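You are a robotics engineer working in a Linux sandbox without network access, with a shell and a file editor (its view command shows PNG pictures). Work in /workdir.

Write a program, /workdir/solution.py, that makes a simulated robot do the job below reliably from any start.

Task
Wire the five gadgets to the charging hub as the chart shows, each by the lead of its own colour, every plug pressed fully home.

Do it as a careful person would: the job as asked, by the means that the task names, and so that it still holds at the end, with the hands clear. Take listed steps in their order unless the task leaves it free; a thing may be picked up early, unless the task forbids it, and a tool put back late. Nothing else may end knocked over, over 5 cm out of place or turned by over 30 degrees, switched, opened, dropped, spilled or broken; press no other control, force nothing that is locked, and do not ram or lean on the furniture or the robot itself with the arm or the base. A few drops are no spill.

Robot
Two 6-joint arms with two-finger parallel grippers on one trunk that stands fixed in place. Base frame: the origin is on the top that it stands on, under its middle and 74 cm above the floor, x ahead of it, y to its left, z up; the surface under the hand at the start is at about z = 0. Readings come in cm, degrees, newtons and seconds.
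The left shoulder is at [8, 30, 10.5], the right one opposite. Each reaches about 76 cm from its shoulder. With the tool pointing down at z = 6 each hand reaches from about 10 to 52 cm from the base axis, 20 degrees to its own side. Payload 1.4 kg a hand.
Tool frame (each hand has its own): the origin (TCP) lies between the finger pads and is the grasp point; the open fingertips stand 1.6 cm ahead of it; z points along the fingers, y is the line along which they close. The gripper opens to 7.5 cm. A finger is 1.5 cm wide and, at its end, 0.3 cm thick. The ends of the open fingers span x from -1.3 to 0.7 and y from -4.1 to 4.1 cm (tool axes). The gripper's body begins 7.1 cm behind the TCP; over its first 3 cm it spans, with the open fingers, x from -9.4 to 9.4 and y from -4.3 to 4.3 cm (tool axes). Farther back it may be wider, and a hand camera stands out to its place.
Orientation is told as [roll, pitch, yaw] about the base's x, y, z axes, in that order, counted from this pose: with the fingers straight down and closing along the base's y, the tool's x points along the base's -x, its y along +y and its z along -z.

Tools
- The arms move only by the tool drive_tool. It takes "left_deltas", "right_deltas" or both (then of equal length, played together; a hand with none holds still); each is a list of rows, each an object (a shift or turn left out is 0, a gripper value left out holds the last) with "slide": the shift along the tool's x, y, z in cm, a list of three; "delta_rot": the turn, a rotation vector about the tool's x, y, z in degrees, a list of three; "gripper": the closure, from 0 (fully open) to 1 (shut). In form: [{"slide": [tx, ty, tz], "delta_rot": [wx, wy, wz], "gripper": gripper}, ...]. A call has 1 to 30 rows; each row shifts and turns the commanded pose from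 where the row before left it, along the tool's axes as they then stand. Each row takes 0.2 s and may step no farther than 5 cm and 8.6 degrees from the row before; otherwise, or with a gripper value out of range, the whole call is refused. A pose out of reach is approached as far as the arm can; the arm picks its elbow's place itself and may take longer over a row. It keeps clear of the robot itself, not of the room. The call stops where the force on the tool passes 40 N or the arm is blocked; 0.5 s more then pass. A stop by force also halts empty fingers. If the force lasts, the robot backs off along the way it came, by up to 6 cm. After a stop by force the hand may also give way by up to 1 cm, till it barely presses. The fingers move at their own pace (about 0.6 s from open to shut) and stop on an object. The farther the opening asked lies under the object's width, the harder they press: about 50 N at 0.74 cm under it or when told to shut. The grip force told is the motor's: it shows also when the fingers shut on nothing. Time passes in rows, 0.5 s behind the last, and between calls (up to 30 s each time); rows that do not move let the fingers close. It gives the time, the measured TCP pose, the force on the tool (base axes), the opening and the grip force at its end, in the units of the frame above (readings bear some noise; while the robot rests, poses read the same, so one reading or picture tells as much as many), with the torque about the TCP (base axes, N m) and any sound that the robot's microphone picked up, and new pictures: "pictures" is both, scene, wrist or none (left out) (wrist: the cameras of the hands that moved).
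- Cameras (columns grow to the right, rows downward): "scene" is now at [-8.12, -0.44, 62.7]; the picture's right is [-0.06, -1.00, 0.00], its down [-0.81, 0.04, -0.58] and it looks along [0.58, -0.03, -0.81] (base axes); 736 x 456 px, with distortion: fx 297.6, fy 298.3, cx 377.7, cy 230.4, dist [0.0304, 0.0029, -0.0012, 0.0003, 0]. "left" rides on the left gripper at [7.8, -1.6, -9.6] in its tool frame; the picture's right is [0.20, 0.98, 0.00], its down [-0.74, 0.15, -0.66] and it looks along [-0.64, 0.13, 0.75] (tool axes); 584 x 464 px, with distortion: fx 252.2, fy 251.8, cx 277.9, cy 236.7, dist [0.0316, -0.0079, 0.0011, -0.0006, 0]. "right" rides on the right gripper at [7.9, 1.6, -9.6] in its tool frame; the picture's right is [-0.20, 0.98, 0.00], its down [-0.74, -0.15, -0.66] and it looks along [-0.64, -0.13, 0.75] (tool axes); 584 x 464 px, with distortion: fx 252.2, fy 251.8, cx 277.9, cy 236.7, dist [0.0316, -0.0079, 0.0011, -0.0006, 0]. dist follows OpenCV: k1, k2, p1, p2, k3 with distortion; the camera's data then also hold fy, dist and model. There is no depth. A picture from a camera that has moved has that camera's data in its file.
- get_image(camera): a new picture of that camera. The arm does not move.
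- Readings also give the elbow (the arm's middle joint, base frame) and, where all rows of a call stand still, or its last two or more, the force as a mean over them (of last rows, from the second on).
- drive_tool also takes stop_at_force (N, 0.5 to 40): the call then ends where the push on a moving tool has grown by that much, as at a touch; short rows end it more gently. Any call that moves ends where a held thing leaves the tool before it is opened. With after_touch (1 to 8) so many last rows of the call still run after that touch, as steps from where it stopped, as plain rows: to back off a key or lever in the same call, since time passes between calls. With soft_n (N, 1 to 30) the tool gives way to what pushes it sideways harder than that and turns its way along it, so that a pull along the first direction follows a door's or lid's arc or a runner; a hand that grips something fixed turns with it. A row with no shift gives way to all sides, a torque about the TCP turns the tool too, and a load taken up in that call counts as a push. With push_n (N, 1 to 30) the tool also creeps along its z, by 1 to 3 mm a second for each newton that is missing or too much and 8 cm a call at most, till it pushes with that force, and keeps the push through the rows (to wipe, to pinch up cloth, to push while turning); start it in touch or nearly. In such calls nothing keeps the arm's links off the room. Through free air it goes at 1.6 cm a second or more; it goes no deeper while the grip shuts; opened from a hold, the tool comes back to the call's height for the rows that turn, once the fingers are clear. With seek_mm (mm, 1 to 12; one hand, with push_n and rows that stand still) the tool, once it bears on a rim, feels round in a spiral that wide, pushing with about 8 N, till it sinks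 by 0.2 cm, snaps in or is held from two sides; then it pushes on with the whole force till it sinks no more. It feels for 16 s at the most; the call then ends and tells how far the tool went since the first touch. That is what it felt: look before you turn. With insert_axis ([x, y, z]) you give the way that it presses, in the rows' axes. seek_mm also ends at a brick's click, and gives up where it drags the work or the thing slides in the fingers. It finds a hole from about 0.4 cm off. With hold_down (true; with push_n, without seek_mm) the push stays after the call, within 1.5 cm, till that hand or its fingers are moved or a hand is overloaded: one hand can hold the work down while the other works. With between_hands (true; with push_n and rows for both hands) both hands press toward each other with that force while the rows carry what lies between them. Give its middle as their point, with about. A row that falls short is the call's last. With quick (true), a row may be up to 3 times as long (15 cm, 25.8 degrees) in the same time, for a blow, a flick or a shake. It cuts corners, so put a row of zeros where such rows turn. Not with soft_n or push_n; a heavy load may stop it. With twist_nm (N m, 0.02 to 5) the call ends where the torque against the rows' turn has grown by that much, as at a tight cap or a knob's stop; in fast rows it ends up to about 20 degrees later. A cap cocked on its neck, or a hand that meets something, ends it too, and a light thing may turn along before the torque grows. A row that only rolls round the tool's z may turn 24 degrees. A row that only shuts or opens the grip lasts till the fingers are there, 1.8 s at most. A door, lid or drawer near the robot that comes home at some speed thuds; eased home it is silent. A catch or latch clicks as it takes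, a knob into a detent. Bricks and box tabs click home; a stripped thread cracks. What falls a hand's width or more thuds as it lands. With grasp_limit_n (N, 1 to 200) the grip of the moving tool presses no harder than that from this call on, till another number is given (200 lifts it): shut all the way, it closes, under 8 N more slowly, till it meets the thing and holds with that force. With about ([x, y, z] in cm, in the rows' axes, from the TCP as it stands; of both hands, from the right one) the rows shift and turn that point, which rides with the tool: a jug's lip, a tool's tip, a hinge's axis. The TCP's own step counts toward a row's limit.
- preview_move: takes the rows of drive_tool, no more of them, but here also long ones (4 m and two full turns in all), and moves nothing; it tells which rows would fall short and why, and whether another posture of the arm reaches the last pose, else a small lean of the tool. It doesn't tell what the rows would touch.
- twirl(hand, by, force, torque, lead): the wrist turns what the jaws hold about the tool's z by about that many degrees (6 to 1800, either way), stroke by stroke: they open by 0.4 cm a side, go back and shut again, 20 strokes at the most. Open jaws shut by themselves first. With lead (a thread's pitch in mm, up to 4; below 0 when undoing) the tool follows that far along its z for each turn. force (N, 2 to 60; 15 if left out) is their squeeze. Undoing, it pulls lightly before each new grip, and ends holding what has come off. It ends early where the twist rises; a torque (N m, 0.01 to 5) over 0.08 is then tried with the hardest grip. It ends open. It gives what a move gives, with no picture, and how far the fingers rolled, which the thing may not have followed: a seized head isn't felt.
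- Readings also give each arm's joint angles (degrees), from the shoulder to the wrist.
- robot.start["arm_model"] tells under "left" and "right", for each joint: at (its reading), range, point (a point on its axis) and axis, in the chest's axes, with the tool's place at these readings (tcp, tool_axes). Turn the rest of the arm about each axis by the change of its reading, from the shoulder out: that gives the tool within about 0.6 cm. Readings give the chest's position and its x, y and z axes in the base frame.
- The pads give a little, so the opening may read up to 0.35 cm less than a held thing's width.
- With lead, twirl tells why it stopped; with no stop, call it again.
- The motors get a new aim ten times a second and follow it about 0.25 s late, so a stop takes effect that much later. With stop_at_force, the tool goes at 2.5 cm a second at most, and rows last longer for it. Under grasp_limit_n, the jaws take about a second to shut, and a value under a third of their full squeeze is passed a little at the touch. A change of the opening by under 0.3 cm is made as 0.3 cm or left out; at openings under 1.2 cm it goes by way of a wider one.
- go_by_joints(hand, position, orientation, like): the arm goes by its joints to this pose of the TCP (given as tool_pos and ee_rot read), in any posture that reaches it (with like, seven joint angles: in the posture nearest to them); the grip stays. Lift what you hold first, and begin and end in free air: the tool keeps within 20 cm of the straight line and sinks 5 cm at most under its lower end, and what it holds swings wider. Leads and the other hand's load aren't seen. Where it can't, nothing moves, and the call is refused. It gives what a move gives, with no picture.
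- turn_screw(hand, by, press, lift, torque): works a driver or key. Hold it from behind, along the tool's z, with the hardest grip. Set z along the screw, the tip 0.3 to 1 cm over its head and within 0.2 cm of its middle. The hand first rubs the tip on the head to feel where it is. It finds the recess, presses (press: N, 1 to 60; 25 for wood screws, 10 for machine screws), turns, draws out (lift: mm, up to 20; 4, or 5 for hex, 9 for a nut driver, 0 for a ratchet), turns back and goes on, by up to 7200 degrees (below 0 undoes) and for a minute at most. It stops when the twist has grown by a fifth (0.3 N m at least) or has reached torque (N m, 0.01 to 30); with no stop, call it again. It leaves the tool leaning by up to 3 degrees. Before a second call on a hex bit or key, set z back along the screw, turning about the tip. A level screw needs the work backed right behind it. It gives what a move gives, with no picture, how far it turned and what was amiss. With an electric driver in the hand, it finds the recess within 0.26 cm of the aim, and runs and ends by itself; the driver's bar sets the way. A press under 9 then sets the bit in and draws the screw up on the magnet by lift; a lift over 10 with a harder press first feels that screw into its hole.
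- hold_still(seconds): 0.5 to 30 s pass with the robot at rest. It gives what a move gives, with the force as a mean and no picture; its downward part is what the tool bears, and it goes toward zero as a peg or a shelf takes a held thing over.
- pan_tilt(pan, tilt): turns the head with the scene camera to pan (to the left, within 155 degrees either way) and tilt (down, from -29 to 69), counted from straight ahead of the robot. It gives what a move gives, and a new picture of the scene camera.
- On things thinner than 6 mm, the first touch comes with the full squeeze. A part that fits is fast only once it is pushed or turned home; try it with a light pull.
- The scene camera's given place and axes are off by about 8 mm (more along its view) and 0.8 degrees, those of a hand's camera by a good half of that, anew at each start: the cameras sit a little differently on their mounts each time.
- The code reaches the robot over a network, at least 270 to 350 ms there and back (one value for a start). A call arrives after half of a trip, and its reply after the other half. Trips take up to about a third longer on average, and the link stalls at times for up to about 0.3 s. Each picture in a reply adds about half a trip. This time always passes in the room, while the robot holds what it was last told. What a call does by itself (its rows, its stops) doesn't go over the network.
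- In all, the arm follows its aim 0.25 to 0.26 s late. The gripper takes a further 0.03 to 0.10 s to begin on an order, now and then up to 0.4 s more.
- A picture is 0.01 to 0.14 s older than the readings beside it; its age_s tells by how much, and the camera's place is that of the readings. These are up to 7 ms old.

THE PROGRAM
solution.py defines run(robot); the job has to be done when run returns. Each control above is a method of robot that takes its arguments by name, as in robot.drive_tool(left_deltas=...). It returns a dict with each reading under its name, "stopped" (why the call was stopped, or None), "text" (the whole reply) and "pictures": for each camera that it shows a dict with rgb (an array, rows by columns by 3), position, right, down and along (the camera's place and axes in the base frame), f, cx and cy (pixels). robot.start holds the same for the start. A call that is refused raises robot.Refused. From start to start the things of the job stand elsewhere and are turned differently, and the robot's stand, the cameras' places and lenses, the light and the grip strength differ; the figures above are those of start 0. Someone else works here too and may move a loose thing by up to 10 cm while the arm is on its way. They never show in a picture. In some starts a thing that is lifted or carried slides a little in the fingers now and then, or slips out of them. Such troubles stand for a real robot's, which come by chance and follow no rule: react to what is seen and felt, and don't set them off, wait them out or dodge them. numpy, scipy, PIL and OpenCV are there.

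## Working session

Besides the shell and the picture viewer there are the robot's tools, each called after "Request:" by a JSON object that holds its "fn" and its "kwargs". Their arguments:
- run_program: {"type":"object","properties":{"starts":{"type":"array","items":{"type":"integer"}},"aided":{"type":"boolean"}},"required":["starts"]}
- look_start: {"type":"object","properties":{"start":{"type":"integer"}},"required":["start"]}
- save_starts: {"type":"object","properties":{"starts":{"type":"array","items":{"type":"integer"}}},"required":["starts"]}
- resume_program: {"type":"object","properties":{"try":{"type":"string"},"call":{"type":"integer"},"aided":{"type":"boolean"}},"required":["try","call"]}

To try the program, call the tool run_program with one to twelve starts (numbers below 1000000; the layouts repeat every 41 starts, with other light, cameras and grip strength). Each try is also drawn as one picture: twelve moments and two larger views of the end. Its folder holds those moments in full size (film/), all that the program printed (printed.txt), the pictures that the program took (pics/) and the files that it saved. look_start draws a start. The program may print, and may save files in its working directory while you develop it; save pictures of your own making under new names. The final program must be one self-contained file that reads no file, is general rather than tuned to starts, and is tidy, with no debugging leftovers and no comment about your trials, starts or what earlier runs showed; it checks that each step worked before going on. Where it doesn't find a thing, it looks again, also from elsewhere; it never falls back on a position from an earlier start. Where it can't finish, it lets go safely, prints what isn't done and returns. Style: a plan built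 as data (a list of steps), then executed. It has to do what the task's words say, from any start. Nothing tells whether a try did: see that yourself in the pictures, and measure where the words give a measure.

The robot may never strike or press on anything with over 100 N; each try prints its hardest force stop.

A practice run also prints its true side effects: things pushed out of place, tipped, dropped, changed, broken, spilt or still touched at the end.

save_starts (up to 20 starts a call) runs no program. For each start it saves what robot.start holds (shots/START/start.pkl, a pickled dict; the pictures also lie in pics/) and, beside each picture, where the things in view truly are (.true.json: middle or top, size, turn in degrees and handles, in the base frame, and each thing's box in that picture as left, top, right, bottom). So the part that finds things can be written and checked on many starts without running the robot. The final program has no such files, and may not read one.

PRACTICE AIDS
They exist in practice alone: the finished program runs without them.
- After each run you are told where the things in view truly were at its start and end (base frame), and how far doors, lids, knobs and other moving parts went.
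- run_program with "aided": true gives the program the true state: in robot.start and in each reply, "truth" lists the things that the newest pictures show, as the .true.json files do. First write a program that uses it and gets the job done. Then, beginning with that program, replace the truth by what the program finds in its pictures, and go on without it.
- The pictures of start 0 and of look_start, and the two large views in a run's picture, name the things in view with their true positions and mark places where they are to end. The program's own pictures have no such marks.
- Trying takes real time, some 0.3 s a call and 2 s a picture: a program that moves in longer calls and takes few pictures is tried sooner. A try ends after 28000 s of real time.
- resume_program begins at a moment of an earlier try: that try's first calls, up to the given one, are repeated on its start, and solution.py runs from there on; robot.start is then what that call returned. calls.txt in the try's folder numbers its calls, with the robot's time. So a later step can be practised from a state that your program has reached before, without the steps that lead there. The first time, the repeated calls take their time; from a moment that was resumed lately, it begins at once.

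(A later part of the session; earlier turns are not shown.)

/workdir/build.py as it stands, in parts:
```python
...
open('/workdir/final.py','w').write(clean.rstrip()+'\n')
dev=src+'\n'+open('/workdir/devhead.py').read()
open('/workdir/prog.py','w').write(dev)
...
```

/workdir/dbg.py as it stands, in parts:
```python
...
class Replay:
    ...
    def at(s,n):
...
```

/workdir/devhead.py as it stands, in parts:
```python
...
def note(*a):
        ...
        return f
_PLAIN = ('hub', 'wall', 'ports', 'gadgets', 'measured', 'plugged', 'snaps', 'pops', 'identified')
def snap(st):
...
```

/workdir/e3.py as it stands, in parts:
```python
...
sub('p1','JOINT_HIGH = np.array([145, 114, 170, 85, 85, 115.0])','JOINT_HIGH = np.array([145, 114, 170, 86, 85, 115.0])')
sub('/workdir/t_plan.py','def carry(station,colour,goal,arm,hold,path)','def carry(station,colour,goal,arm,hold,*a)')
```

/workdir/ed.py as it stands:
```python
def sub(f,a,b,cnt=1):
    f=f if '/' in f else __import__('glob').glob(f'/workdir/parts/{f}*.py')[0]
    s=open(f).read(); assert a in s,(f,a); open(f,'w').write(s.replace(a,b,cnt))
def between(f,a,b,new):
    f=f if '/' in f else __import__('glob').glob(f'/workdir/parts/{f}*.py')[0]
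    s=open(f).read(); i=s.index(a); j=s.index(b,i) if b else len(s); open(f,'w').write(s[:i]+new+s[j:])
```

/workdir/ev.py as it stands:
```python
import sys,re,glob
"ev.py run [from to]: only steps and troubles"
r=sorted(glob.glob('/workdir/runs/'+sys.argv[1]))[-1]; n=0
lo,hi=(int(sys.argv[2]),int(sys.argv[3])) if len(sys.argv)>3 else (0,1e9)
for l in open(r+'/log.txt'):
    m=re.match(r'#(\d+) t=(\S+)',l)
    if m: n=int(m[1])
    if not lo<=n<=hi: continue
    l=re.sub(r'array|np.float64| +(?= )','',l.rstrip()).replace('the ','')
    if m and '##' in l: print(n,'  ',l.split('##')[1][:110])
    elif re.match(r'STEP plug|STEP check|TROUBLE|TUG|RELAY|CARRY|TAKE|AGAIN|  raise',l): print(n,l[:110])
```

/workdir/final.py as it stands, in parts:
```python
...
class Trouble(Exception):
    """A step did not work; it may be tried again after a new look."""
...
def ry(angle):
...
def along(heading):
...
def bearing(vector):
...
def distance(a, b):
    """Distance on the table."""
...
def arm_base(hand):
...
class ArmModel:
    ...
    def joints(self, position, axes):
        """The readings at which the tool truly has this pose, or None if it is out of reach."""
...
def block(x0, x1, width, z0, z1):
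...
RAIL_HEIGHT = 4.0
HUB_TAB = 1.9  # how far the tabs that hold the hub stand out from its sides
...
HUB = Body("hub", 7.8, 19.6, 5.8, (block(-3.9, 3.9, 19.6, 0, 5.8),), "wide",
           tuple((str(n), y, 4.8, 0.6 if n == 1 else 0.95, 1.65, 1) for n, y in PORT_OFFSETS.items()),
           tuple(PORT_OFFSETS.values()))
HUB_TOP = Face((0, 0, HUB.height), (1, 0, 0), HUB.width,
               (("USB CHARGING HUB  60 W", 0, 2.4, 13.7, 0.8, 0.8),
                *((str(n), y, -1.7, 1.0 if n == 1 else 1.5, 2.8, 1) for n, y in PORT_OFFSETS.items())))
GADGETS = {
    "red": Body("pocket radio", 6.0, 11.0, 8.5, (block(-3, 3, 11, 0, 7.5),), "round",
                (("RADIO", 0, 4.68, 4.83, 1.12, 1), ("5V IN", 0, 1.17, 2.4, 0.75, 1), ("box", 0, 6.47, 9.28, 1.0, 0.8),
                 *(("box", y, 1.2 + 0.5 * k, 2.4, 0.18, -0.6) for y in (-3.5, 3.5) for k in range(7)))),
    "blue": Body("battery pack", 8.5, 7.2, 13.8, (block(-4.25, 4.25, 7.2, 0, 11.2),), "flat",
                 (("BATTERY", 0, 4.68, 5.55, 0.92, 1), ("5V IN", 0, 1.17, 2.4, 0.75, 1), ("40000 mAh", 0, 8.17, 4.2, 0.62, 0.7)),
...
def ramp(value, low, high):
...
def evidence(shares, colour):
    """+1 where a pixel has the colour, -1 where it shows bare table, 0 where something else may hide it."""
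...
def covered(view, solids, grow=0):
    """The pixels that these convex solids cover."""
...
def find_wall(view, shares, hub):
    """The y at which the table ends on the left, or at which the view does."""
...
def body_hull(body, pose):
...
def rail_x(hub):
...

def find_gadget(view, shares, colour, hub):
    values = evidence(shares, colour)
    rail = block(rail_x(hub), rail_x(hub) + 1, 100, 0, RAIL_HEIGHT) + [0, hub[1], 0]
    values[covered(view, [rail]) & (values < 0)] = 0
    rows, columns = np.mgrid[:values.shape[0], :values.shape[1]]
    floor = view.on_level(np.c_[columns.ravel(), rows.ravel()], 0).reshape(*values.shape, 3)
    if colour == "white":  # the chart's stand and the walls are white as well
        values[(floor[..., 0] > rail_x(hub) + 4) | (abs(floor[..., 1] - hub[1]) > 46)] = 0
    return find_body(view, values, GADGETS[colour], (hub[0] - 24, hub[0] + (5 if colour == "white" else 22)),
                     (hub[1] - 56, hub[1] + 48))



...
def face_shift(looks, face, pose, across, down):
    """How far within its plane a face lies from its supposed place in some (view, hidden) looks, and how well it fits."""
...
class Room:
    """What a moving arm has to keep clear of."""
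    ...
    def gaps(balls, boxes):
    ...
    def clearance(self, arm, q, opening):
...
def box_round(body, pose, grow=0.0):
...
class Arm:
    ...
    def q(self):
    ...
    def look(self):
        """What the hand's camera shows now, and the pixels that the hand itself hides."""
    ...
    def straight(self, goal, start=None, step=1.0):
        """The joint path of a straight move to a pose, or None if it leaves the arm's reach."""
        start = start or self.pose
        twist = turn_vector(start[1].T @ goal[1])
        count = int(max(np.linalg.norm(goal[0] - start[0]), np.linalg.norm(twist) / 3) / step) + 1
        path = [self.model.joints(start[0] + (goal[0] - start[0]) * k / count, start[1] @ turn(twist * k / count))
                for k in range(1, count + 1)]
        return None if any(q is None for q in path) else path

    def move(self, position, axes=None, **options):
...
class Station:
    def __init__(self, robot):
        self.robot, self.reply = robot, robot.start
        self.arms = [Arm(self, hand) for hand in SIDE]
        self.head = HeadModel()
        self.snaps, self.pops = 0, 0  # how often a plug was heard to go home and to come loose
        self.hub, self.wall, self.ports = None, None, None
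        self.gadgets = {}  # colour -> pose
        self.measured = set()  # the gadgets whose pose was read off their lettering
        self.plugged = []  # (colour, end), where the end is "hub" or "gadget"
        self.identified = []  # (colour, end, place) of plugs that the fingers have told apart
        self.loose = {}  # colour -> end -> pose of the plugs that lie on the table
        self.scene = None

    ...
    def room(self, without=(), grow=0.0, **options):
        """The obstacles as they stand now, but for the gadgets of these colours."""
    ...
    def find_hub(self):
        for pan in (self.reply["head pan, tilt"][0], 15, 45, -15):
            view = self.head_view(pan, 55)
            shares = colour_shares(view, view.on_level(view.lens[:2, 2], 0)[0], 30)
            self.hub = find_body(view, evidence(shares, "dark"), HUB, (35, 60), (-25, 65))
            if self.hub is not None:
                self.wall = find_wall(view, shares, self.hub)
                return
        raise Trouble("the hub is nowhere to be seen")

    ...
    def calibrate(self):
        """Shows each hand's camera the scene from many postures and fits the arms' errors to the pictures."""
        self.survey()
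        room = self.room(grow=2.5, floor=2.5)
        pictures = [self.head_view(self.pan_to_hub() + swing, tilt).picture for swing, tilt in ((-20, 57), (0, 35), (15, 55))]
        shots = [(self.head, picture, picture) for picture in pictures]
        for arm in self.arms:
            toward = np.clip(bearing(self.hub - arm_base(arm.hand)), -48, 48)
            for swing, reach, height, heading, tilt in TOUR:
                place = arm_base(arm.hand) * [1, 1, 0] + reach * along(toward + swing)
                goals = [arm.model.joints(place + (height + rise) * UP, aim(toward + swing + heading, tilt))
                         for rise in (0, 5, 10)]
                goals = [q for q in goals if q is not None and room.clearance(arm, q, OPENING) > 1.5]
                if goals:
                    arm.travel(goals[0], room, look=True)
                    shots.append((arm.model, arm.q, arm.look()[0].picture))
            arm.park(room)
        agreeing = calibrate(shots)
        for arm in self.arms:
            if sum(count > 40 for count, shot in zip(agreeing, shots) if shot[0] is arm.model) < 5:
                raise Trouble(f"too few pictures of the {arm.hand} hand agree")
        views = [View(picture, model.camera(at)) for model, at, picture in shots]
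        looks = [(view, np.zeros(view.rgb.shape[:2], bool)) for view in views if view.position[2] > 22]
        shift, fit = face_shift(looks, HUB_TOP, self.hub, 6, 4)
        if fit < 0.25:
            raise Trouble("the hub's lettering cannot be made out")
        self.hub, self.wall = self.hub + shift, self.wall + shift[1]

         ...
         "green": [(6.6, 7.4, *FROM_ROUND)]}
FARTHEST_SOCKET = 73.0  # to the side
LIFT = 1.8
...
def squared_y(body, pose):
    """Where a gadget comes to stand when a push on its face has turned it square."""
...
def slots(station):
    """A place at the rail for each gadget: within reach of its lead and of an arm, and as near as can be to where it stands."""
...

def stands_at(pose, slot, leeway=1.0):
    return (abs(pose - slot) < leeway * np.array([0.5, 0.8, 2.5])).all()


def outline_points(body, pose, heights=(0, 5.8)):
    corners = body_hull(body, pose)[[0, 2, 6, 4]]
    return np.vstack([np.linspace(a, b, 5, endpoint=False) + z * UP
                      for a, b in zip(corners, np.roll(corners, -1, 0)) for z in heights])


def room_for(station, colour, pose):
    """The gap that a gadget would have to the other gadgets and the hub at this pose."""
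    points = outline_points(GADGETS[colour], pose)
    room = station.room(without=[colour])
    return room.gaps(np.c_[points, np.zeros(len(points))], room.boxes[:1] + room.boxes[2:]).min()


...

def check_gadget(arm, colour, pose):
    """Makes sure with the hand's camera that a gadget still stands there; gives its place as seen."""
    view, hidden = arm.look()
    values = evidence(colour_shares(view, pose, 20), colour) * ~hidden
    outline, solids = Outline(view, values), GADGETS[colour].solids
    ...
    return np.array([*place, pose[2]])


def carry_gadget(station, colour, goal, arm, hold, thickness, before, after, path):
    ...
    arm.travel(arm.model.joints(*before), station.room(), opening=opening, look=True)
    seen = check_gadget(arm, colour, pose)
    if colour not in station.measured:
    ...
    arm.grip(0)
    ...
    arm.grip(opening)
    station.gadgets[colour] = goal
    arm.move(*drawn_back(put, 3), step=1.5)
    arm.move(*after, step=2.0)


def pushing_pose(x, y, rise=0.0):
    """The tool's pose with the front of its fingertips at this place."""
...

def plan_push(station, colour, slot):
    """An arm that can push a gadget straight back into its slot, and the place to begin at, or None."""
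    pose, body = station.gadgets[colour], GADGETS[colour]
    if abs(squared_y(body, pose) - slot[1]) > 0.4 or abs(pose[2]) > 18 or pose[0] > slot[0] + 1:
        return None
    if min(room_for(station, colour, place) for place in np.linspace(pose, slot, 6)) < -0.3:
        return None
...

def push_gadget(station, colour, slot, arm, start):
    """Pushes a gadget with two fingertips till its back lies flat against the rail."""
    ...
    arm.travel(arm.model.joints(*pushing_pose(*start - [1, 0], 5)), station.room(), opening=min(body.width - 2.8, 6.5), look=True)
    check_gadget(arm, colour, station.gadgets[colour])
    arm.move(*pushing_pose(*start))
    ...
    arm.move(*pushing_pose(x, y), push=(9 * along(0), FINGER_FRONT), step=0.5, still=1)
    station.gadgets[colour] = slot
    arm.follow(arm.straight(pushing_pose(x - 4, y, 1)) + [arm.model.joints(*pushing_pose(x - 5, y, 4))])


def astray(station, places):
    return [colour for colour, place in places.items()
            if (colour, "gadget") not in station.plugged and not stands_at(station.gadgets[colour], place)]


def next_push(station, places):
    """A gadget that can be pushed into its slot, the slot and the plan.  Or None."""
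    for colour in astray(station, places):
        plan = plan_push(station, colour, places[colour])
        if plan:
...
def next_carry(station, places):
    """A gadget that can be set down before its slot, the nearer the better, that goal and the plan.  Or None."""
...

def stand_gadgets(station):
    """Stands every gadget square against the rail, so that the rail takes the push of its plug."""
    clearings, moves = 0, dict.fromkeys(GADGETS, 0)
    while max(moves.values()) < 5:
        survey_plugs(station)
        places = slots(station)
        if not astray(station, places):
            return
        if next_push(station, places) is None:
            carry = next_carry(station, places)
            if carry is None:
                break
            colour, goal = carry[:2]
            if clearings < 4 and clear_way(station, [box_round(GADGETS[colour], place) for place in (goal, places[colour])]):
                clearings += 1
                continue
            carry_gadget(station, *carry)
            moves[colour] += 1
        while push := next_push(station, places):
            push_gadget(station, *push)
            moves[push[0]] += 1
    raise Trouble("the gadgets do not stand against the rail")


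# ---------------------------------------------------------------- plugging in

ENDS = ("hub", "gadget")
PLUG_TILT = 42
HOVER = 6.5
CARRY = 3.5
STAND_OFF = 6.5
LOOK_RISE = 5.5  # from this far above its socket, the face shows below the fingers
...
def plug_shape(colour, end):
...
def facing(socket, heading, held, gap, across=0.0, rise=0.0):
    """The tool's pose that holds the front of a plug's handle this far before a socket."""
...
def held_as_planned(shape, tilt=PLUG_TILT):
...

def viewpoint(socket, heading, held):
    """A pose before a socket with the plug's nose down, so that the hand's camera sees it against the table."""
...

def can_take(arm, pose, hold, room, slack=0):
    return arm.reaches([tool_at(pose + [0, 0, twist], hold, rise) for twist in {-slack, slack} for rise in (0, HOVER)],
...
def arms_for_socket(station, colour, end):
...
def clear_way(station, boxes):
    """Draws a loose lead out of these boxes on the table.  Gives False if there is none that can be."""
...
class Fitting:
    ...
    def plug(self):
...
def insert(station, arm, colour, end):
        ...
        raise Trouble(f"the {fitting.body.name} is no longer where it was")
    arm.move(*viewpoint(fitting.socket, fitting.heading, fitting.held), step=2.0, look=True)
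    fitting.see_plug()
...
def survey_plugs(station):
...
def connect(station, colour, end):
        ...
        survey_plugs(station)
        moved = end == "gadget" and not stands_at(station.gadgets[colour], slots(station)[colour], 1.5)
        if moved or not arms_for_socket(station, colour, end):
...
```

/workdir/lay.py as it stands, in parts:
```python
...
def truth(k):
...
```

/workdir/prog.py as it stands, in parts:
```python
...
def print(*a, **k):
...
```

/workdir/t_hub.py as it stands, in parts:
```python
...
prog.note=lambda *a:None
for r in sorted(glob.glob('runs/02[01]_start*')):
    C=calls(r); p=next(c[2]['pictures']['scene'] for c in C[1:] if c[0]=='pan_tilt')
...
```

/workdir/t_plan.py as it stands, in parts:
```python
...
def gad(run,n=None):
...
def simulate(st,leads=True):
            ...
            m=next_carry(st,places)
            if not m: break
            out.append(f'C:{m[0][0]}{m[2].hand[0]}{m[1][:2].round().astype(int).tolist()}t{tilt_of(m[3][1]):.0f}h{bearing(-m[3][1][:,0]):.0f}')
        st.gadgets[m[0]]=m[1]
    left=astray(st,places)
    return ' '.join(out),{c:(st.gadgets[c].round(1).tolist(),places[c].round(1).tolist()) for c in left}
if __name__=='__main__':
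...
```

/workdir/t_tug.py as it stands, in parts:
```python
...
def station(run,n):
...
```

```bash
cd /workdir && python3 - <<'EOF'
from ed import *
sub('p6','''            if self.hub is not None:
                self.wall = find_wall(view, shares, self.hub)''','''            if self.hub is not None:
                shift, fit = face_shift([(view, np.zeros(view.rgb.shape[:2], bool))], HUB_TOP, self.hub, 7, 7)
                self.hub += shift * (fit > 0.5)
                self.wall = find_wall(view, shares, self.hub)''')
sub('p6','face_shift(looks, HUB_TOP, self.hub, 6, 4)','face_shift(looks, HUB_TOP, self.hub, 7, 7)')
EOF
python3 build.py; cat > t.py <<'EOF'
from t_plan import *
st=gad('021_start120')
for y in np.arange(71,80,0.5):
    st.gadgets['red']=np.array([rail_x(st.hub)-3,y,0]); 
    a=arms_for_socket(st,'red','gadget')
    _,pose,socket=st.socket('red','gadget'); held=held_as_planned(plug_shape('red','gadget'))
    print(y,[x.hand for x in a],st.arms[0].model.joints(*facing(socket,0,held,0)),st.arms[0].model.joints(*pushing_pose(socket[0],y)))
EOF
python3 t.py; python3 - <<'EOF'
import sys; sys.path.insert(0,'/workdir')
from lay import *
for k in range(41):
    T=truth(k); hub=[t for n,t in T.items() if 'hub' in n]
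    hy=hub[0]['centre'][1] if hub else float('nan')
    s=f'{k:2d} {hy:5.1f} '
    for n in ('pocket radio','battery pack','wifi router','emergency lantern','mosquito trap'):
        t=T.get(n); s+= f" {n.split()[1][:3]} {t['centre'][0]:4.1f},{t['centre'][1]-hy:5.1f},{t['yaw']+90:4.0f}" if t else ' '*20
    print(s)
EOF
```

```text
71.0 ['left'] [53.81 50.21 57.73 46.04 32.5  46.37] [53.99 49.51 62.6  39.44 34.71 45.15]
71.5 ['left'] [54.14 51.58 55.21 47.37 32.65 46.71] [54.32 50.76 60.3  40.68 34.88 45.5 ]
72.0 ['left'] [54.46 53.04 52.51 48.8  32.8  47.05] [54.64 52.07 57.88 41.99 35.04 45.84]
72.5 [] [54.78 54.6  49.61 50.32 32.95 47.39] [54.96 53.46 55.3  43.37 35.19 46.18]
73.0 [] [55.1  56.29 46.44 51.99 33.09 47.73] [55.27 54.92 52.56 44.84 35.35 46.51]
73.5 [] [55.41 58.15 42.91 53.84 33.23 48.06] [55.58 56.5  49.59 46.43 35.5  46.84]
74.0 [] [55.71 60.26 38.87 55.94 33.36 48.38] [55.89 58.2  46.35 48.15 35.64 47.17]
74.5 [] [56.01 62.77 34.02 58.47 33.5  48.7 ] [56.18 60.09 42.74 50.06 35.79 47.49]
75.0 [] None [56.48 62.24 38.59 52.25 35.93 47.81]
75.5 [] None [56.77 64.82 33.55 54.89 36.06 48.12]
76.0 [] None None
76.5 [] None None
77.0 [] None None
77.5 [] None None
78.0 [] None None
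78.5 [] None None
79.0 [] None None
79.5 [] None None
 0   nan  rad 45.0,  nan,  -4                                         lan 45.6,  nan,   5                    
 1   nan                                          rou 47.6,  nan,  -1                                        
 2   nan  rad 43.6,  nan, -12 pac 47.1,  nan,   0                     lan 46.1,  nan,  -4                    
 3   nan                                                              lan 46.6,  nan,   2                    
 4   nan  rad 41.3,  nan,   4                                                                                
 5   nan                                          rou 37.0,  nan,   6 lan 44.1,  nan,  -8                    
 6   nan                      pac 42.2,  nan,  -5                                                            
 7   nan  rad 42.8,  nan,  12                                                                                
 8   nan  rad 46.1,  nan,  22                                                                                
 9   nan                                                              lan 45.7,  nan,  -4                    
10   nan  rad 41.4,  nan, -12                                                                                
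11   nan                      pac 43.2,  nan,  17                                                            
12   nan                                          rou 42.0,  nan,  13                                        
13   nan                                          rou 38.1,  nan,  33                                        
14   nan                                                              lan 46.9,  nan,   8                    
15   nan  rad 40.6,  nan,   5                                                                                
16   nan                                          rou 45.6,  nan, -13                                        
17   nan  rad 44.2,  nan,  -6                                                                                
18   nan  rad 44.7,  nan,   8                                                                                
19   nan  rad 45.6,  nan,  16                                                                                
20   nan  rad 46.2,  nan,   4                                                                                
21   nan                                          rou 48.1,  nan,   0                                        
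22   nan                      pac 46.3,  nan,  12                                                            
23   nan  rad 44.0,  nan,  11                                         lan 46.2,  nan,   3 tra 46.9,  nan,   2
24   nan                                          rou 42.8,  nan,  -1                                        
25   nan  rad 42.3,  nan, -14                                                                                
26   nan                      pac 41.8,  nan,  30                     lan 44.6,  nan,   1 tra 45.3,  nan,  -1
27   nan  rad 44.1,  nan,  -9                                                                                
28   nan                                          rou 43.5,  nan,  11                                        
29   nan                                                                                                     
30   nan                                                              lan 46.2,  nan,  -6                    
31   nan  rad 43.3,  nan,  10 pac 46.5,  nan,  10                     lan 47.3,  nan,  -1                    
32   nan  rad 46.6,  nan,  -4 pac 47.1,  nan,  -1                     lan 45.8,  nan,  -7                    
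33   nan  rad 46.0,  nan, -15 pac 43.2,  nan, -10                                         tra 40.7,  nan, -13
34   nan                      pac 40.6,  nan,  24                                                            
35   nan                                          rou 42.9,  nan,  -8                                        
36   nan  rad 43.2,  nan,  20 pac 43.3,  nan, -11                                                            
37   nan                      pac 46.2,  nan,   7                                                            
38   nan                                          rou 42.6,  nan,  -2                                        
39   nan  rad 42.7,  nan,  13                                                                                
40   nan  rad 43.3,  nan, -26                                                                                
```

```bash
cd /workdir && cat > t.py <<'EOF'
from t_plan import *
st=gad('021_start120'); arm=st.arms[0]
print(st.gadgets)
for y in np.arange(71,76,1):
    st.gadgets['red']=np.array([rail_x(st.hub)-3,y,0]); 
    _,pose,socket=st.socket('red','gadget'); 
    for tilt in (42,50):
      held=held_as_planned(plug_shape('red','gadget'),tilt)
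      poses = [facing(socket, pose[2], held, gap, 0, rise) for gap, rise in ((0.5, 0), (STAND_OFF, 0), (STAND_OFF, LOOK_RISE))]+[viewpoint(socket, pose[2], held)]
      qs=[arm.model.joints(*p) for p in poses]
      print(y,tilt,[None if q is None else (round(q[2]),round(st.room().clearance(arm,q,2.0),1)) for q in qs])
for r in sorted(glob.glob('runs/02[01]_start*')):
    R=Replay(r[5:]); k=[x for x in R.snaps if x>38]
    if not k: continue
    st=R.at(k[1] if len(k)>1 else k[0])
    print(r[5:],int(r.split('start')[1])%41,st.hub[1].round(1),' '.join(c[0]+str((p-[0,st.hub[1],0]).round().astype(int).tolist()).replace(' ','') for c,p in st.gadgets.items()))
EOF
python3 t.py
```

```text
{'red': array([ 43.23,  73.37, -12.9 ]), 'blue': array([41.78, 59.17, -5.18]), 'white': array([42.69, 28.31, -2.4 ]), 'yellow': array([45.73, 17.89, -2.2 ]), 'green': array([46.01,  4.03,  4.39])}
71 42 [(59, np.float64(1.1)), (72, np.float64(2.2)), (62, np.float64(5.4)), (41, np.float64(3.4))]
71 50 [(71, np.float64(1.3)), (81, np.float64(2.2)), (72, np.float64(6.0)), (57, np.float64(3.4))]
72 42 [(54, np.float64(1.1)), (68, np.float64(2.2)), (57, np.float64(6.1)), (32, np.float64(3.4))]
72 50 [(67, np.float64(1.3)), (78, np.float64(2.2)), (68, np.float64(6.6)), (51, np.float64(3.4))]
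73 42 [(48, np.float64(1.1)), (64, np.float64(2.2)), (51, np.float64(7.0)), None]
73 50 [(63, np.float64(1.3)), (74, np.float64(2.2)), (64, np.float64(7.4)), (45, np.float64(3.4))]
74 42 [(41, np.float64(1.1)), (59, np.float64(2.3)), (45, np.float64(7.1)), None]
74 50 [(58, np.float64(1.3)), (69, np.float64(2.2)), (59, np.float64(7.4)), (37, np.float64(3.4))]
75 42 [(31, np.float64(1.1)), (54, np.float64(2.2)), (36, np.float64(7.1)), None]
75 50 [(52, np.float64(1.3)), (65, np.float64(2.2)), (53, np.float64(7.4)), None]
020_start82 0 4.6 r[45,28,-4] b[47,16,3] w[48,-17,0] y[46,-27,5] g[43,-42,-18]
020_start84 2 9.5 r[44,28,-11] b[47,17,0] w[36,-6,22] y[46,-28,-4] g[58,-37,-3]
020_start86 4 4.6 r[41,26,4] b[43,14,-7] w[44,-15,8] y[46,-29,1] g[46,-41,1]
020_start87 5 44.8 r[43,29,18] b[47,16,-1] w[37,-6,6] y[44,-27,-8] g[44,-41,-18]
020_start89 7 4.6 r[43,20,12] b[37,5,-4] w[47,-17,-3] y[44,-29,1] g[46,-39,-1]
020_start90 8 4.5 r[46,28,22] b[44,15,18] w[42,-15,-6] y[44,-28,-6] g[42,-40,6]
020_start92 10 4.5 r[41,28,-12] b[43,15,36] w[42,-14,-8] y[43,-28,9] g[47,-40,-2]
020_start93 11 24.6 r[43,30,4] b[43,16,17] w[48,-17,0] y[41,-27,-6] g[45,-41,-19]
020_start96 14 -5.4 r[44,18,27] b[39,4,-1] w[40,-6,1] y[47,-27,8] g[46,-41,-1]
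020_start98 16 -5.5 r[47,30,5] b[41,15,14] w[46,-17,-13] y[43,-28,-10] g[42,-40,-1]
020_start99 17 -5.4 r[44,29,-6] b[41,15,25] w[48,-17,0] y[46,-27,-4] g[46,-39,-24]
021_start102 20 4.6 r[46,29,3] b[44,16,28] w[43,-15,4] y[45,-29,-5] g[46,-42,-17]
021_start103 21 -5.5 r[48,29,0] b[47,16,0] w[48,-17,0] y[47,-27,0] g[47,-38,-2]
021_start107 25 4.6 r[42,27,-14] b[47,15,6] w[39,-5,-2] y[45,-28,-10] g[46,-40,5]
021_start110 28 44.7 r[41,28,19] b[40,14,10] w[43,-16,11] y[43,-28,-9] g[41,-40,-2]
021_start112 30 4.6 r[48,29,2] b[45,17,-1] w[40,-13,1] y[46,-28,-6] g[60,-36,-26]
021_start115 33 14.5 r[46,27,-15] b[43,15,-9] w[39,-7,-22] y[45,-27,1] g[41,-40,-14]
021_start118 36 4.7 r[43,29,20] b[43,16,-11] w[44,-16,11] y[47,-28,6] g[58,-37,-29]
021_start119 37 24.6 r[47,28,12] b[46,16,7] w[43,-15,-8] y[45,-28,7] g[46,-40,-2]
021_start120 38 44.7 r[43,29,-13] b[42,14,-5] w[43,-16,-2] y[46,-27,-2] g[46,-41,4]
021_start124 1 44.7 r[45,25,-16] b[40,13,14] w[47,-17,-2] y[46,-28,1] g[43,-39,-1]
021_start125 2 9.6 r[44,28,-12] b[47,17,0] w[36,-6,22] y[46,-28,-3] g[58,-37,0]
021_start137 14 -5.4 r[44,18,27] b[39,4,-2] w[40,-6,2] y[47,-27,8] g[46,-41,0]
```

```bash
cd /workdir && python3 - <<'EOF'
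from ed import *
sub('p6','''        self.plugged = []  #''','''        self.pushes = dict.fromkeys(GADGETS, 0)  # how often each was pushed against the rail
        self.plugged = []  #''')
sub('p7','FARTHEST_SOCKET = 73.0','FARTHEST_SOCKET = 73.4')
between('p7','def stands_at','def outline_points','''def stands_at(station, colour, slot, leeway=1.0):
    """Whether a gadget stands in its slot.  Once it has been pushed there, that counts for more than the head's measure."""
    leeway += 0.6 * min(station.pushes[colour], 2)
    return (abs(station.gadgets[colour] - slot) < leeway * np.array([0.5, 0.8, 2.5])).all()


''')
sub('p7','''    room = station.room(without=[colour])
    return room.gaps(np.c_[points, np.zeros(len(points))], room.boxes[:1] + room.boxes[2:]).min()''','''    hub = (*station.hub, HUB.depth / 2, HUB.width / 2 + HUB_TAB + 0.2, HUB.height)
    return Room.gaps(np.c_[points, np.zeros(len(points))], (hub, *station.room(without=[colour]).boxes[2:])).min()''')
sub('p7','def check_gadget(arm, colour, pose):','def check_gadget(station, arm, colour):')
sub('p7','''    view, hidden = arm.look()
    values = evidence(''','''    pose = station.gadgets[colour]
    view, hidden = arm.look()
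    others = [(HUB, station.hub), *((GADGETS[name], place) for name, place in station.gadgets.items())]
    nearer = [body_hull(body, place) for body, place in others if distance(place, view.position) < distance(pose, view.position) - 3]
    hidden = hidden | covered(view, nearer + [rail_solid(station.hub)] * bool(pose[0] > rail_x(station.hub)))
    values = evidence(''')
sub('p7','seen = check_gadget(arm, colour, pose)','seen = check_gadget(station, arm, colour)')
sub('p7','check_gadget(arm, colour, station.gadgets[colour])','check_gadget(station, arm, colour)')
sub('p3','''def find_gadget(view, shares, colour, hub):
    values = evidence(shares, colour)
    rail = block(rail_x(hub), rail_x(hub) + 1, 100, 0, RAIL_HEIGHT) + [0, hub[1], 0]
    values[covered(view, [rail]) & (values < 0)] = 0''','''def rail_solid(hub):
    return block(rail_x(hub), rail_x(hub) + 1, 100, 0, RAIL_HEIGHT) + [0, hub[1], 0]


def find_gadget(view, shares, colour, hub):
    values = evidence(shares, colour)
    values[covered(view, [rail_solid(hub)]) & (values < 0)] = 0''')
sub('p7','''    station.gadgets[colour] = goal
''','''    station.gadgets[colour], station.pushes[colour] = goal, 0
''')
sub('p7','''    station.gadgets[colour] = slot
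''','''    station.gadgets[colour] = slot
    station.pushes[colour] += 1
''')
sub('p7','''def plan_push(station, colour, slot):
    """An arm that can push a gadget straight back into its slot, and the place to begin at, or None."""
    pose, body = station.gadgets[colour], GADGETS[colour]
    if abs(squared_y(body, pose) - slot[1]) > 0.4 or abs(pose[2]) > 18 or pose[0] > slot[0] + 1:
        return None
    if min(room_for(station, colour, place) for place in np.linspace(pose, slot, 6)) < -0.3:''','''def plan_push(station, colour, slot, leeway):
    """An arm that can push a gadget straight back into its slot, and the place to begin at, or None."""
    pose, body = station.gadgets[colour], GADGETS[colour]
    if abs(squared_y(body, pose) - slot[1]) > 0.4 * leeway ** 2 or abs(pose[2]) > 18 * leeway or pose[0] > slot[0] + 1:
        return None
    if min(room_for(station, colour, place) for place in np.linspace(pose, slot, 6)) < -0.3 * leeway ** 2:''')
sub('p7','not stands_at(station.gadgets[colour], place)]','not stands_at(station, colour, place)]')
sub('p7','''def next_push(station, places):
    """A gadget that can be pushed into its slot, the slot and the plan.  Or None."""
    for colour in astray(station, places):
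        plan = plan_push(station, colour, places[colour])''','''def next_push(station, places, leeway=1.0):
    """A gadget that can be pushed into its slot, the slot and the plan.  Or None."""
    for colour in astray(station, places):
        plan = plan_push(station, colour, places[colour], leeway)''')
between('p7','def stand_gadgets',None,'''def stand_gadgets(station):
    """Stands every gadget square against the rail, so that the rail takes the push of its plug."""
    clearings, moves = 0, dict.fromkeys(GADGETS, 0)
    while max(moves.values()) < 6:
        survey_plugs(station)
        places = slots(station)
        note("slots", places)  #DEV
        if not astray(station, places):
            return
        push = next_push(station, places)
        carry = None if push else next_carry(station, places)
        if carry:
            colour, goal = carry[:2]
            if clearings < 4 and clear_way(station, [box_round(GADGETS[colour], place) for place in (goal, places[colour])]):
                clearings += 1
                continue
            note("CARRY", colour, station.gadgets[colour], goal, carry[2].hand, carry[3][1][:, 2])  #DEV
            carry_gadget(station, *carry)
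            moves[colour] += 1
        push = push or next_push(station, places, 1.0 if carry else 2.2)
        if not (push or carry):
            break
        while push:
            note("PUSH", push[0], station.gadgets[push[0]], push[1], push[2].hand)  #DEV
            push_gadget(station, *push)
            moves[push[0]] += 1
            push = next_push(station, places)
    raise Trouble("the gadgets do not stand against the rail")
''')
sub('p8','not stands_at(station.gadgets[colour], slots(station)[colour], 1.5)','not stands_at(station, colour, slots(station)[colour], 1.5)')
between('p8','def viewpoint','def can_take','''def viewpoint(arm, socket, heading, held):
    """A pose before a socket with the plug's nose down, so that the hand's camera sees it against the table."""
    far = ramp(distance(socket, arm_base(arm.hand)), 54, 59)
    position, axes = facing(socket, heading, (held[0], held[1] @ ry(-18)), STAND_OFF, 0, 0.5)
    return position + 4 * far * along(bearing(arm_base(arm.hand) - socket)), axes


''')
sub('p8','[viewpoint(socket, pose[2], held)]','[viewpoint(arm, socket, pose[2], held)]')
sub('p8','viewpoint(fitting.socket,','viewpoint(arm, fitting.socket,')
sub('/workdir/devhead.py',"'identified')","'identified', 'pushes')")
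sub('/workdir/t_plan.py',"            if not m: break\n","            if not m:\n                m=next_push(st,places,2.2)\n                if not m: break\n                out.append('loosepush:'+m[0]); st.gadgets[m[0]]=m[1]; continue\n")
EOF
python3 build.py; python3 t_plan.py 021_start110 021_start120 021_start124 020_start87 021_start112 021_start125 021_start137 020_start92 2>&1 | cut -c1-260
python3 lg.py 021_start137 | grep -B12 -A3 'cannot reach' | head -40
```

```text
021_start110 44.7 r[41,28,19] b[40,14,10] w[43,-16,11] y[43,-28,-9] g[41,-40,-2]
    P:yl P:gl C:bl[46, 61]t65h-0 P:bl C:wl[47, 28]t-0h90 P:wl loosepush:red {}
021_start120 44.7 r[43,29,-13] b[42,14,-5] w[43,-16,-2] y[46,-27,-2] g[46,-41,4]
    P:wl P:yl P:gl C:bl[46, 61]t65h-0 P:bl loosepush:red {}
021_start124 44.7 r[45,25,-16] b[40,13,14] w[47,-17,-2] y[46,-28,1] g[43,-39,-1]
    P:rl P:wl P:yl P:gl C:bl[46, 61]t65h-0 P:bl {}
020_start87 44.8 r[43,29,18] b[47,16,-1] w[37,-6,6] y[44,-27,-8] g[44,-41,-18]
    P:rl P:yl P:gl C:wl[47, 28]t-0h90 P:wl {}
021_start112 4.6 r[48,29,2] b[45,17,-1] w[40,-13,1] y[46,-28,-6] g[60,-36,-26]
    P:bl P:rl P:yr C:wr[47, -12]t-0h-90 P:wr C:gr[46, -33]t65h60 P:gr {}
021_start125 9.6 r[44,28,-12] b[47,17,0] w[36,-6,22] y[46,-28,-3] g[58,-37,0]
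    P:bl P:rl P:yr C:gr[48, -28]t65h30 P:gr C:wl[46, -7]t42h-90 P:wr {}
021_start137 -5.4 r[44,18,27] b[39,4,-2] w[40,-6,2] y[47,-27,8] g[46,-41,0]
    P:yr P:gr C:rl[48, 20]t15h-90 P:rl C:bl[46, 11]t65h-0 P:bl C:wr[47, -22]t-0h90 P:wr {}
020_start92 4.5 r[41,28,-12] b[43,15,36] w[42,-14,-8] y[43,-28,9] g[47,-40,-2]
    P:rl P:yr C:bl[46, 21]t65h-0 P:bl C:wl[44, -12]t42h-90 P:wr {}
122 check_gadget blue [0.11 0.21] 0.83 14255
125 pushed [ 0.68 -0.2 0.52] 8.349871721320223
130 TUG green hub [ 43.72 -24.53 467.41] [ 39.31 -30.09 383.41] [-10.72 9. 0. ] right [ 0.67 0. -0.74]
137 width 0.0 0.4
144 TUG green gadget [ 47.26 -20.17 87.51] [ 40.66 -26.45 363.51] [-10.72 -9. 0. ] right [ 0.67 0. -0.74]
149 width 0.0 0.4
156 CARRY white [ 40. -11.36 1.79] [ 47.27 -21.77 0. ] right [ 0. 0. -1.]
158 check_gadget white [-0.05 -0.5 ] 1.02 10191
162 gadget width 6.5 [-0.05 0.03 -0.3 ]
163 weight 4.489593581650328 [-0.13 0.04 1.86]
164 weight 3.5589045909064563 [-0.08 -0.02 1.82]
165 weight 3.9707236417999145 [-0.16 0.11 1.51]
169 TROUBLE the right arm cannot reach that far
```

```bash
cd /workdir && python3 - <<'EOF'
from ed import *
sub('p5','''        return None if any(q is None for q in path) else path
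''','''        path = [q for k, q in enumerate(path, 1) if q is not None or 2 < k or k == count]  # it may begin at a joint's limit
        return None if any(q is None for q in path) else path
''')
EOF
python3 build.py; for s in 90 92 86 98 89 87; do echo == $s; python3 ev.py 020_start$s | grep -v 'heard\|raise' | cut -c1-100 | head -42 | tail -30; done
```

```text
== 90
152 CARRY white [ 45.2 -10.48 5.68] [ 43.5 -11.21 0. ] left [-0. 0.63 8.9 ] [ 0. -0.67 -0.74] 4
160 TUG white gadget [35. -8.63 1.32] [ 29.87 -8.24 331.32] [-5.64 -2.05 0. ] right [ 0. 0. -1.]
175 CARRY white [ 45.19 -10.47 5.98] [ 43.5 -11.21 0. ] left [-0. 0.63 8.9 ] [ 0. -0.67 -0.74] 4
183 TAKE white gadget [ 29.17 -11.17 -5.74] right
207 TROUBLE white plug does not go into wifi router
210 STEP plug white lead into port 5
214 TAKE white hub [ 30.5 2.71 121.22] right
234 STEP plug green lead into mosquito trap
238 TUG green gadget [34.24 -2.38 73.48] [ 33.78 -9.33 439.48] [ -2.43 -13.79 0. ] right [ 0. 0. -1.
252 TUG green gadget [ 31.01 3.3 491.44] [ 36.91 -10.51 443.44] [ -2.43 -13.79 0. ] right [ 0.67 0. 
266 TUG green gadget [ 31.95 4.04 480.51] [ 36.69 -10.62 444.51] [ -2.43 -13.79 0. ] right [ 0. 0. -
279 TAKE green gadget [ 35.44 -16.84 -57.19] right
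307 TROUBLE green plug does not go into mosquito trap
310 STEP plug green lead into mosquito trap
314 TAKE green gadget [ 35.9 -36.06 -3.78] right
337     ['stopped in row 6 (right hand): force on tool passed its limit at 40 N (readings are from a
339 TROUBLE green plug does not go into mosquito trap
342 STEP plug green lead into port 4
346 TAKE green hub [ 38.8 -35.93 3.78] right
353 TROUBLE this is green plug for gadget
356 STEP plug green lead into port 4
360 TAKE green hub [ 30.31 -10.03 86.77] right
383 STEP plug red lead into pocket radio
388 CARRY white [ 46.36 -10.91 25.4 ] [ 43.5 -11.21 0. ] left [-0. 0.63 8.9 ] [ 0. -0.67 -0.74] 11
415 CARRY white [45.08 -9.93 4.37] [ 43.5 -11.21 0. ] left [-0. 0.63 8.9 ] [ 0. -0.67 -0.74] 4
423 RELAY red gadget [ 24.43 28.28 117.58] [34.85 40.28 75. ] left [-1.3 -0. 1.6] [ 0. 0. -1.]
438 CARRY white [45.08 -9.94 4.21] [ 43.5 -11.21 0. ] left [-0. 0.63 8.9 ] [ 0. -0.67 -0.74] 4
446 TAKE red gadget [33.83 39.68 92.67] left
464     ['stopped in row 8 (left hand): arm was blocked; commanded pose is now measured one']
466 TROUBLE red plug does not go into pocket radio
== 92
145 TAKE red gadget [32.03 36.49 60.02] left
164 STEP plug red lead into port 3
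168 TAKE red hub [28.32 38.92 53.18] left
187 STEP plug white lead into wifi router
192 CARRY white [42.4 -9.77 -8.46] [ 44. -11.18 0. ] left [-0. 0.63 8.9 ] [ 0. -0.67 -0.74] 5
199     ["left hand out of reach, approached as far as arm can: row 12 (row 12: arm can't take that 
202 TAKE white gadget [25.46 3.92 82.49] right
218     ['stopped in row 6 (right hand): force on tool passed its limit at 43 N (readings are from a
220 TROUBLE white plug does not go into wifi router
223 STEP plug white lead into wifi router
228 CARRY white [ 48.75 -10.27 10.11] [ 44. -11.18 0. ] left [-0. 0.63 8.9 ] [ 0. -0.67 -0.74] 7
236 TAKE white gadget [36.1 -5.41 3.26] right
244 TROUBLE wifi router is no longer where it was
247 STEP plug white lead into port 5
251 TAKE white hub [ 23.6 1.44 102.35] right
269 STEP plug yellow lead into emergency lantern
273 TUG yellow gadget [ 22.1 -15.08 81.21] [ 21.48 -20.23 441.21] [ 5. -8.66 0. ] right [ 0. 0. -1.]
285 TAKE yellow gadget [ 27.34 -23.68 78.43] right
302 STEP plug yellow lead into port 2
306 RELAY yellow hub [ 17.36 -14.74 83.27] [23.35 -5.74 0. ] right [-1.4 -0.25 1.69] [ 0. 0.16 -0.99
321 TAKE yellow hub [23.48 -4.48 36.6 ] right
339 STEP plug blue lead into battery pack
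344 CARRY white [ 48.72 -10.26 15.37] [ 44. -11.18 0. ] left [-0. 0.63 8.9 ] [ 0. -0.67 -0.74] 8
352 RELAY blue gadget [ 31.99 29.67 106.61] [32.35 32.67 0. ] left [-1.4 0. 1.6] [ 0. 0. -1.]
370 CARRY white [48.71 -9.98 20.1 ] [ 44. -11.18 0. ] left [-0. 0.63 8.9 ] [ 0. -0.67 -0.74] 9
378 TAKE blue gadget [32.36 34.55 18.02] left
395     ['stopped in row 3 (left hand): force on tool passed its limit at 46 N (readings are from af
397 TROUBLE blue plug does not go into battery pack
400 STEP plug blue lead into battery pack
405 CARRY white [ 48.59 -10.15 21.47] [ 44. -11.18 0. ] left [-0. 0.63 8.9 ] [ 0. -0.67 -0.74] 10
== 86
102 TAKE blue gadget [33.51 24.52 50.11] left
131 TROUBLE blue plug does not go into battery pack
134 STEP plug blue lead into battery pack
139 CARRY white [ 44.06 -10.12 8.41] [ 44.06 -11.15 0. ] left [-0. 0.63 8.9 ] [ 0. -0.67 -0.74] 5
147 TAKE blue gadget [33.17 21.23 10.69] left
170     ['stopped in row 7 (left hand): force on tool passed its limit at 43 N (readings are from af
172 TROUBLE blue plug does not go into battery pack
175 STEP plug blue lead into port 1
178     ["left hand out of reach, approached as far as arm can: row 12 (row 12: arm can't take that 
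181 TAKE blue hub [35.8 33.27 19.97] left
200 STEP plug white lead into wifi router
205 CARRY white [ 44.06 -10.12 8.39] [ 44.06 -11.15 0. ] left [-0. 0.63 8.9 ] [ 0. -0.67 -0.74] 5
213 TAKE white gadget [ 28.04 -1.94 111.03] right
229     ['stopped in row 8 (right hand): arm was blocked; commanded pose is now measured one']
231 TROUBLE white plug does not go into wifi router
234 STEP plug white lead into wifi router
239 CARRY white [ 46.71 -10.75 24.89] [ 44.06 -11.15 0. ] left [-0. 0.63 8.9 ] [ 0. -0.67 -0.74] 11
246     ["left hand out of reach, approached as far as arm can: row 12 (row 12: arm can't take that 
249 TUG white gadget [36.87 -8.74 39.21] [ 29.72 -13.85 345.21] [-4.6 3.86 0. ] right [ 0. 0. -1.]
250     ["right hand out of reach, approached as far as arm can: row 11 (row 11: arm can't take that
265 CARRY white [ 46.73 -10.75 24.84] [ 44.06 -11.15 0. ] left [-0. 0.63 8.9 ] [ 0. -0.67 -0.74] 11
273 TROUBLE no arm gets at gadget's socket for white lead
273 STEP plug white lead into port 5
274 TAKE white hub [27.01 -1.54 52.99] right
291 STEP plug yellow lead into emergency lantern
294     ["right hand out of reach, approached as far as arm can: row 12 (row 12: arm can't take that
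297 TAKE yellow gadget [ 26.29 -12.79 111.35] right
317 STEP plug yellow lead into port 2
320     ["right hand out of reach, approached as far as arm can: row 12 (row 12: arm can't take that
323 TAKE yellow hub [ 22.48 -15.53 109.59] right
== 98
121 RELAY white gadget [ 36.21 -10.77 119.15] [35.34 -7.77 0. ] right [-1.99 0. 1.74] [ 0.34 0. -0.9
138 TAKE white gadget [34.75 -7.71 9.92] right
145 TROUBLE white plug sits askew in fingers
148 STEP plug white lead into wifi router
151     ["right hand out of reach, approached as far as arm can: row 12 (row 12: arm can't take that
154 TAKE white gadget [ 39.14 -22.76 10.86] right
155     ["right hand out of reach, approached as far as arm can: row 11 (row 11: arm can't take that
164 TROUBLE white plug sits askew in fingers
167 STEP plug white lead into port 5
171 TAKE white hub [ 33.86 -3.37 113.14] right
191 STEP plug green lead into mosquito trap
195 TAKE green gadget [ 35. -23.23 97.62] right
200     ['right forearm leant on something, up to 17 N']
201     ['right forearm leant on something, up to 18 N']
201 TROUBLE fingers missed green plug
202     ['right forearm leant on something, up to 23 N']
203     ['right forearm leant on something, up to 4 N']
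204 STEP plug green lead into mosquito trap
208 TAKE green gadget [ 35.04 -23.22 96.71] right
211     ['right forearm leant on something, up to 4 N']
212     ['right forearm leant on something, up to 6 N']
214     ['right forearm leant on something, up to 15 N']
215     ['right forearm leant on something, up to 15 N']
215 TROUBLE fingers missed green plug
216     ['right forearm leant on something, up to 14 N']
218 STEP plug green lead into port 4
222 TAKE green hub [ 30.66 -23.66 94.28] right
240 STEP plug blue lead into battery pack
245 CARRY blue [ 46.06 10.65 -25.47] [42.99 10.65 0. ] right [-0. -0.63 13.3 ] [ 0. 0.67 -0.74] 11
253 RELAY blue gadget [32.54 17.75 90.1 ] [35.34 20.75 0. ] right [-2.65 -0.26 1.75] [ 0.67 0.12 -0.
== 89
141 STEP plug red lead into pocket radio
145 RELAY red gadget [ 23.07 38.42 110.14] [32.3 35.42 0. ] left [-1.4 0. 1.6] [ 0. 0. -1.]
146     ["left hand out of reach, approached as far as arm can: row 11 (row 11: arm can't take that 
162 TAKE red gadget [32.15 36.09 40.53] left
180 STEP plug red lead into port 3
185 CARRY blue [37.39 10.03 -4.08] [31.95 19.89 0. ] right [-0. -0.63 13.3 ] [ 0. 0.67 -0.74] 14
190     ['right hand out of reach, approached as far as arm can: row 1 (row 1: joint 4 at its end (1
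190 TROUBLE right arm stopped: it fell short
191 STEP plug red lead into port 3
194     ["right hand out of reach, approached as far as arm can: row 12 (row 12: arm can't take that
196     ["right hand out of reach, approached as far as arm can: row 12 (row 12: arm can't take that
200 CARRY blue [37.38 10.01 -4.44] [31.95 19.89 0. ] right [-0. -0.63 13.3 ] [ 0. 0.67 -0.74] 14
207     ["right hand out of reach, approached as far as arm can: row 12 (row 12: arm can't take that
210 TROUBLE no arm gets at hub's socket for red lead
210 STEP plug green lead into mosquito trap
211 TUG green gadget [ 32.15 -10.06 84.05] [ 31.61 -15.23 444.05] [ 2.43 -13.79 0. ] right [ 0. 0. -
224     ["right hand out of reach, approached as far as arm can: row 12 (row 12: arm can't take that
227 TAKE green gadget [ 36.15 -12.3 92.06] right
228     ["right hand out of reach, approached as far as arm can: row 11 (row 11: arm can't take that
249 STEP plug green lead into port 4
252     ["right hand out of reach, approached as far as arm can: row 12 (row 12: arm can't take that
255 TAKE green hub [ 34.16 -22.75 73.4 ] right
273 STEP plug blue lead into battery pack
278 CARRY blue [37.38 10.01 -4.37] [31.95 19.89 0. ] right [-0. -0.63 13.3 ] [ 0. 0.67 -0.74] 14
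279     ["right hand out of reach, approached as far as arm can: row 11 (row 11: arm can't take that
287 TUG blue gadget [32.7 28.16 91.15] [ 33.77 23.24 487.15] [-7.66 -6.43 0. ] left [-0.34 0. -0.94]
288     ["left hand out of reach, approached as far as arm can: row 11 (row 11: arm can't take that 
301 CARRY blue [37.38 9.98 -4.58] [31.95 19.89 0. ] right [-0. -0.63 13.3 ] [ 0. 0.67 -0.74] 14
309 TUG blue gadget [ 24.01 21.39 113.56] [ 26.57 16.93 503.56] [ -2.43 -13.79 0. ] left [-0.34 0. -
322 CARRY blue [37.38 9.99 -4.55] [31.95 19.89 0. ] right [-0. -0.63 13.3 ] [ 0. 0.67 -0.74] 14
== 87
130 TROUBLE no arm gets at gadget's socket for white lead
130 STEP plug white lead into port 5
136 TROUBLE no arm gets at hub's socket for white lead
136 STEP plug white lead into port 5
142 TROUBLE no arm gets at hub's socket for white lead
142 STEP plug yellow lead into emergency lantern
143 RELAY yellow gadget [ 24.33 23.08 106.5 ] [35.31 23.08 15. ] right [-2.65 -0.26 1.75] [ 0.67 0.1
160 TAKE yellow gadget [34.46 24.1 60.46] left
179 STEP plug yellow lead into port 2
183 RELAY yellow hub [20.15 22.23 93.12] [29.31 28.23 15. ] left [-1.4 -0.25 1.69] [ 0. 0.16 -0.99]
199 TAKE yellow hub [29.62 29.16 32.93] left
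207 TROUBLE hub is no longer where it was
210 STEP plug yellow lead into port 2
214 RELAY yellow hub [36.75 49.23 50.82] [32.31 46.23 0. ] left [-1.99 0.27 1.83] [ 0.34 -0.15 -0.93
229 TAKE yellow hub [32.25 46.82 31.5 ] left
237 TROUBLE hub is no longer where it was
240 STEP plug red lead into pocket radio
244 TAKE red gadget [14.57 69.42 77.56] left
264 STEP plug red lead into port 3
267     ["left hand out of reach, approached as far as arm can: row 12 (row 12: arm can't take that 
275 TROUBLE no arm gets at hub's socket for red lead
275 STEP plug red lead into port 3
281 TROUBLE no arm gets at hub's socket for red lead
281 STEP plug blue lead into battery pack
282 TUG blue gadget [ 31.02 73.61 117.48] [ 36.36 63.79 477.48] [-5. -8.66 0. ] left [ 0.34 0. -0.94
296 TUG blue gadget [35.96 69.36 25.71] [28.76 61.58 85.71] [ 1.04 -5.91 0. ] left [ 0. 0. -1.]
309 TAKE blue gadget [30.73 63.86 88.99] left
334 TROUBLE blue plug does not go into battery pack
337 STEP plug blue lead into battery pack
341 TAKE blue gadget [41.46 61.62 6.92] left
```

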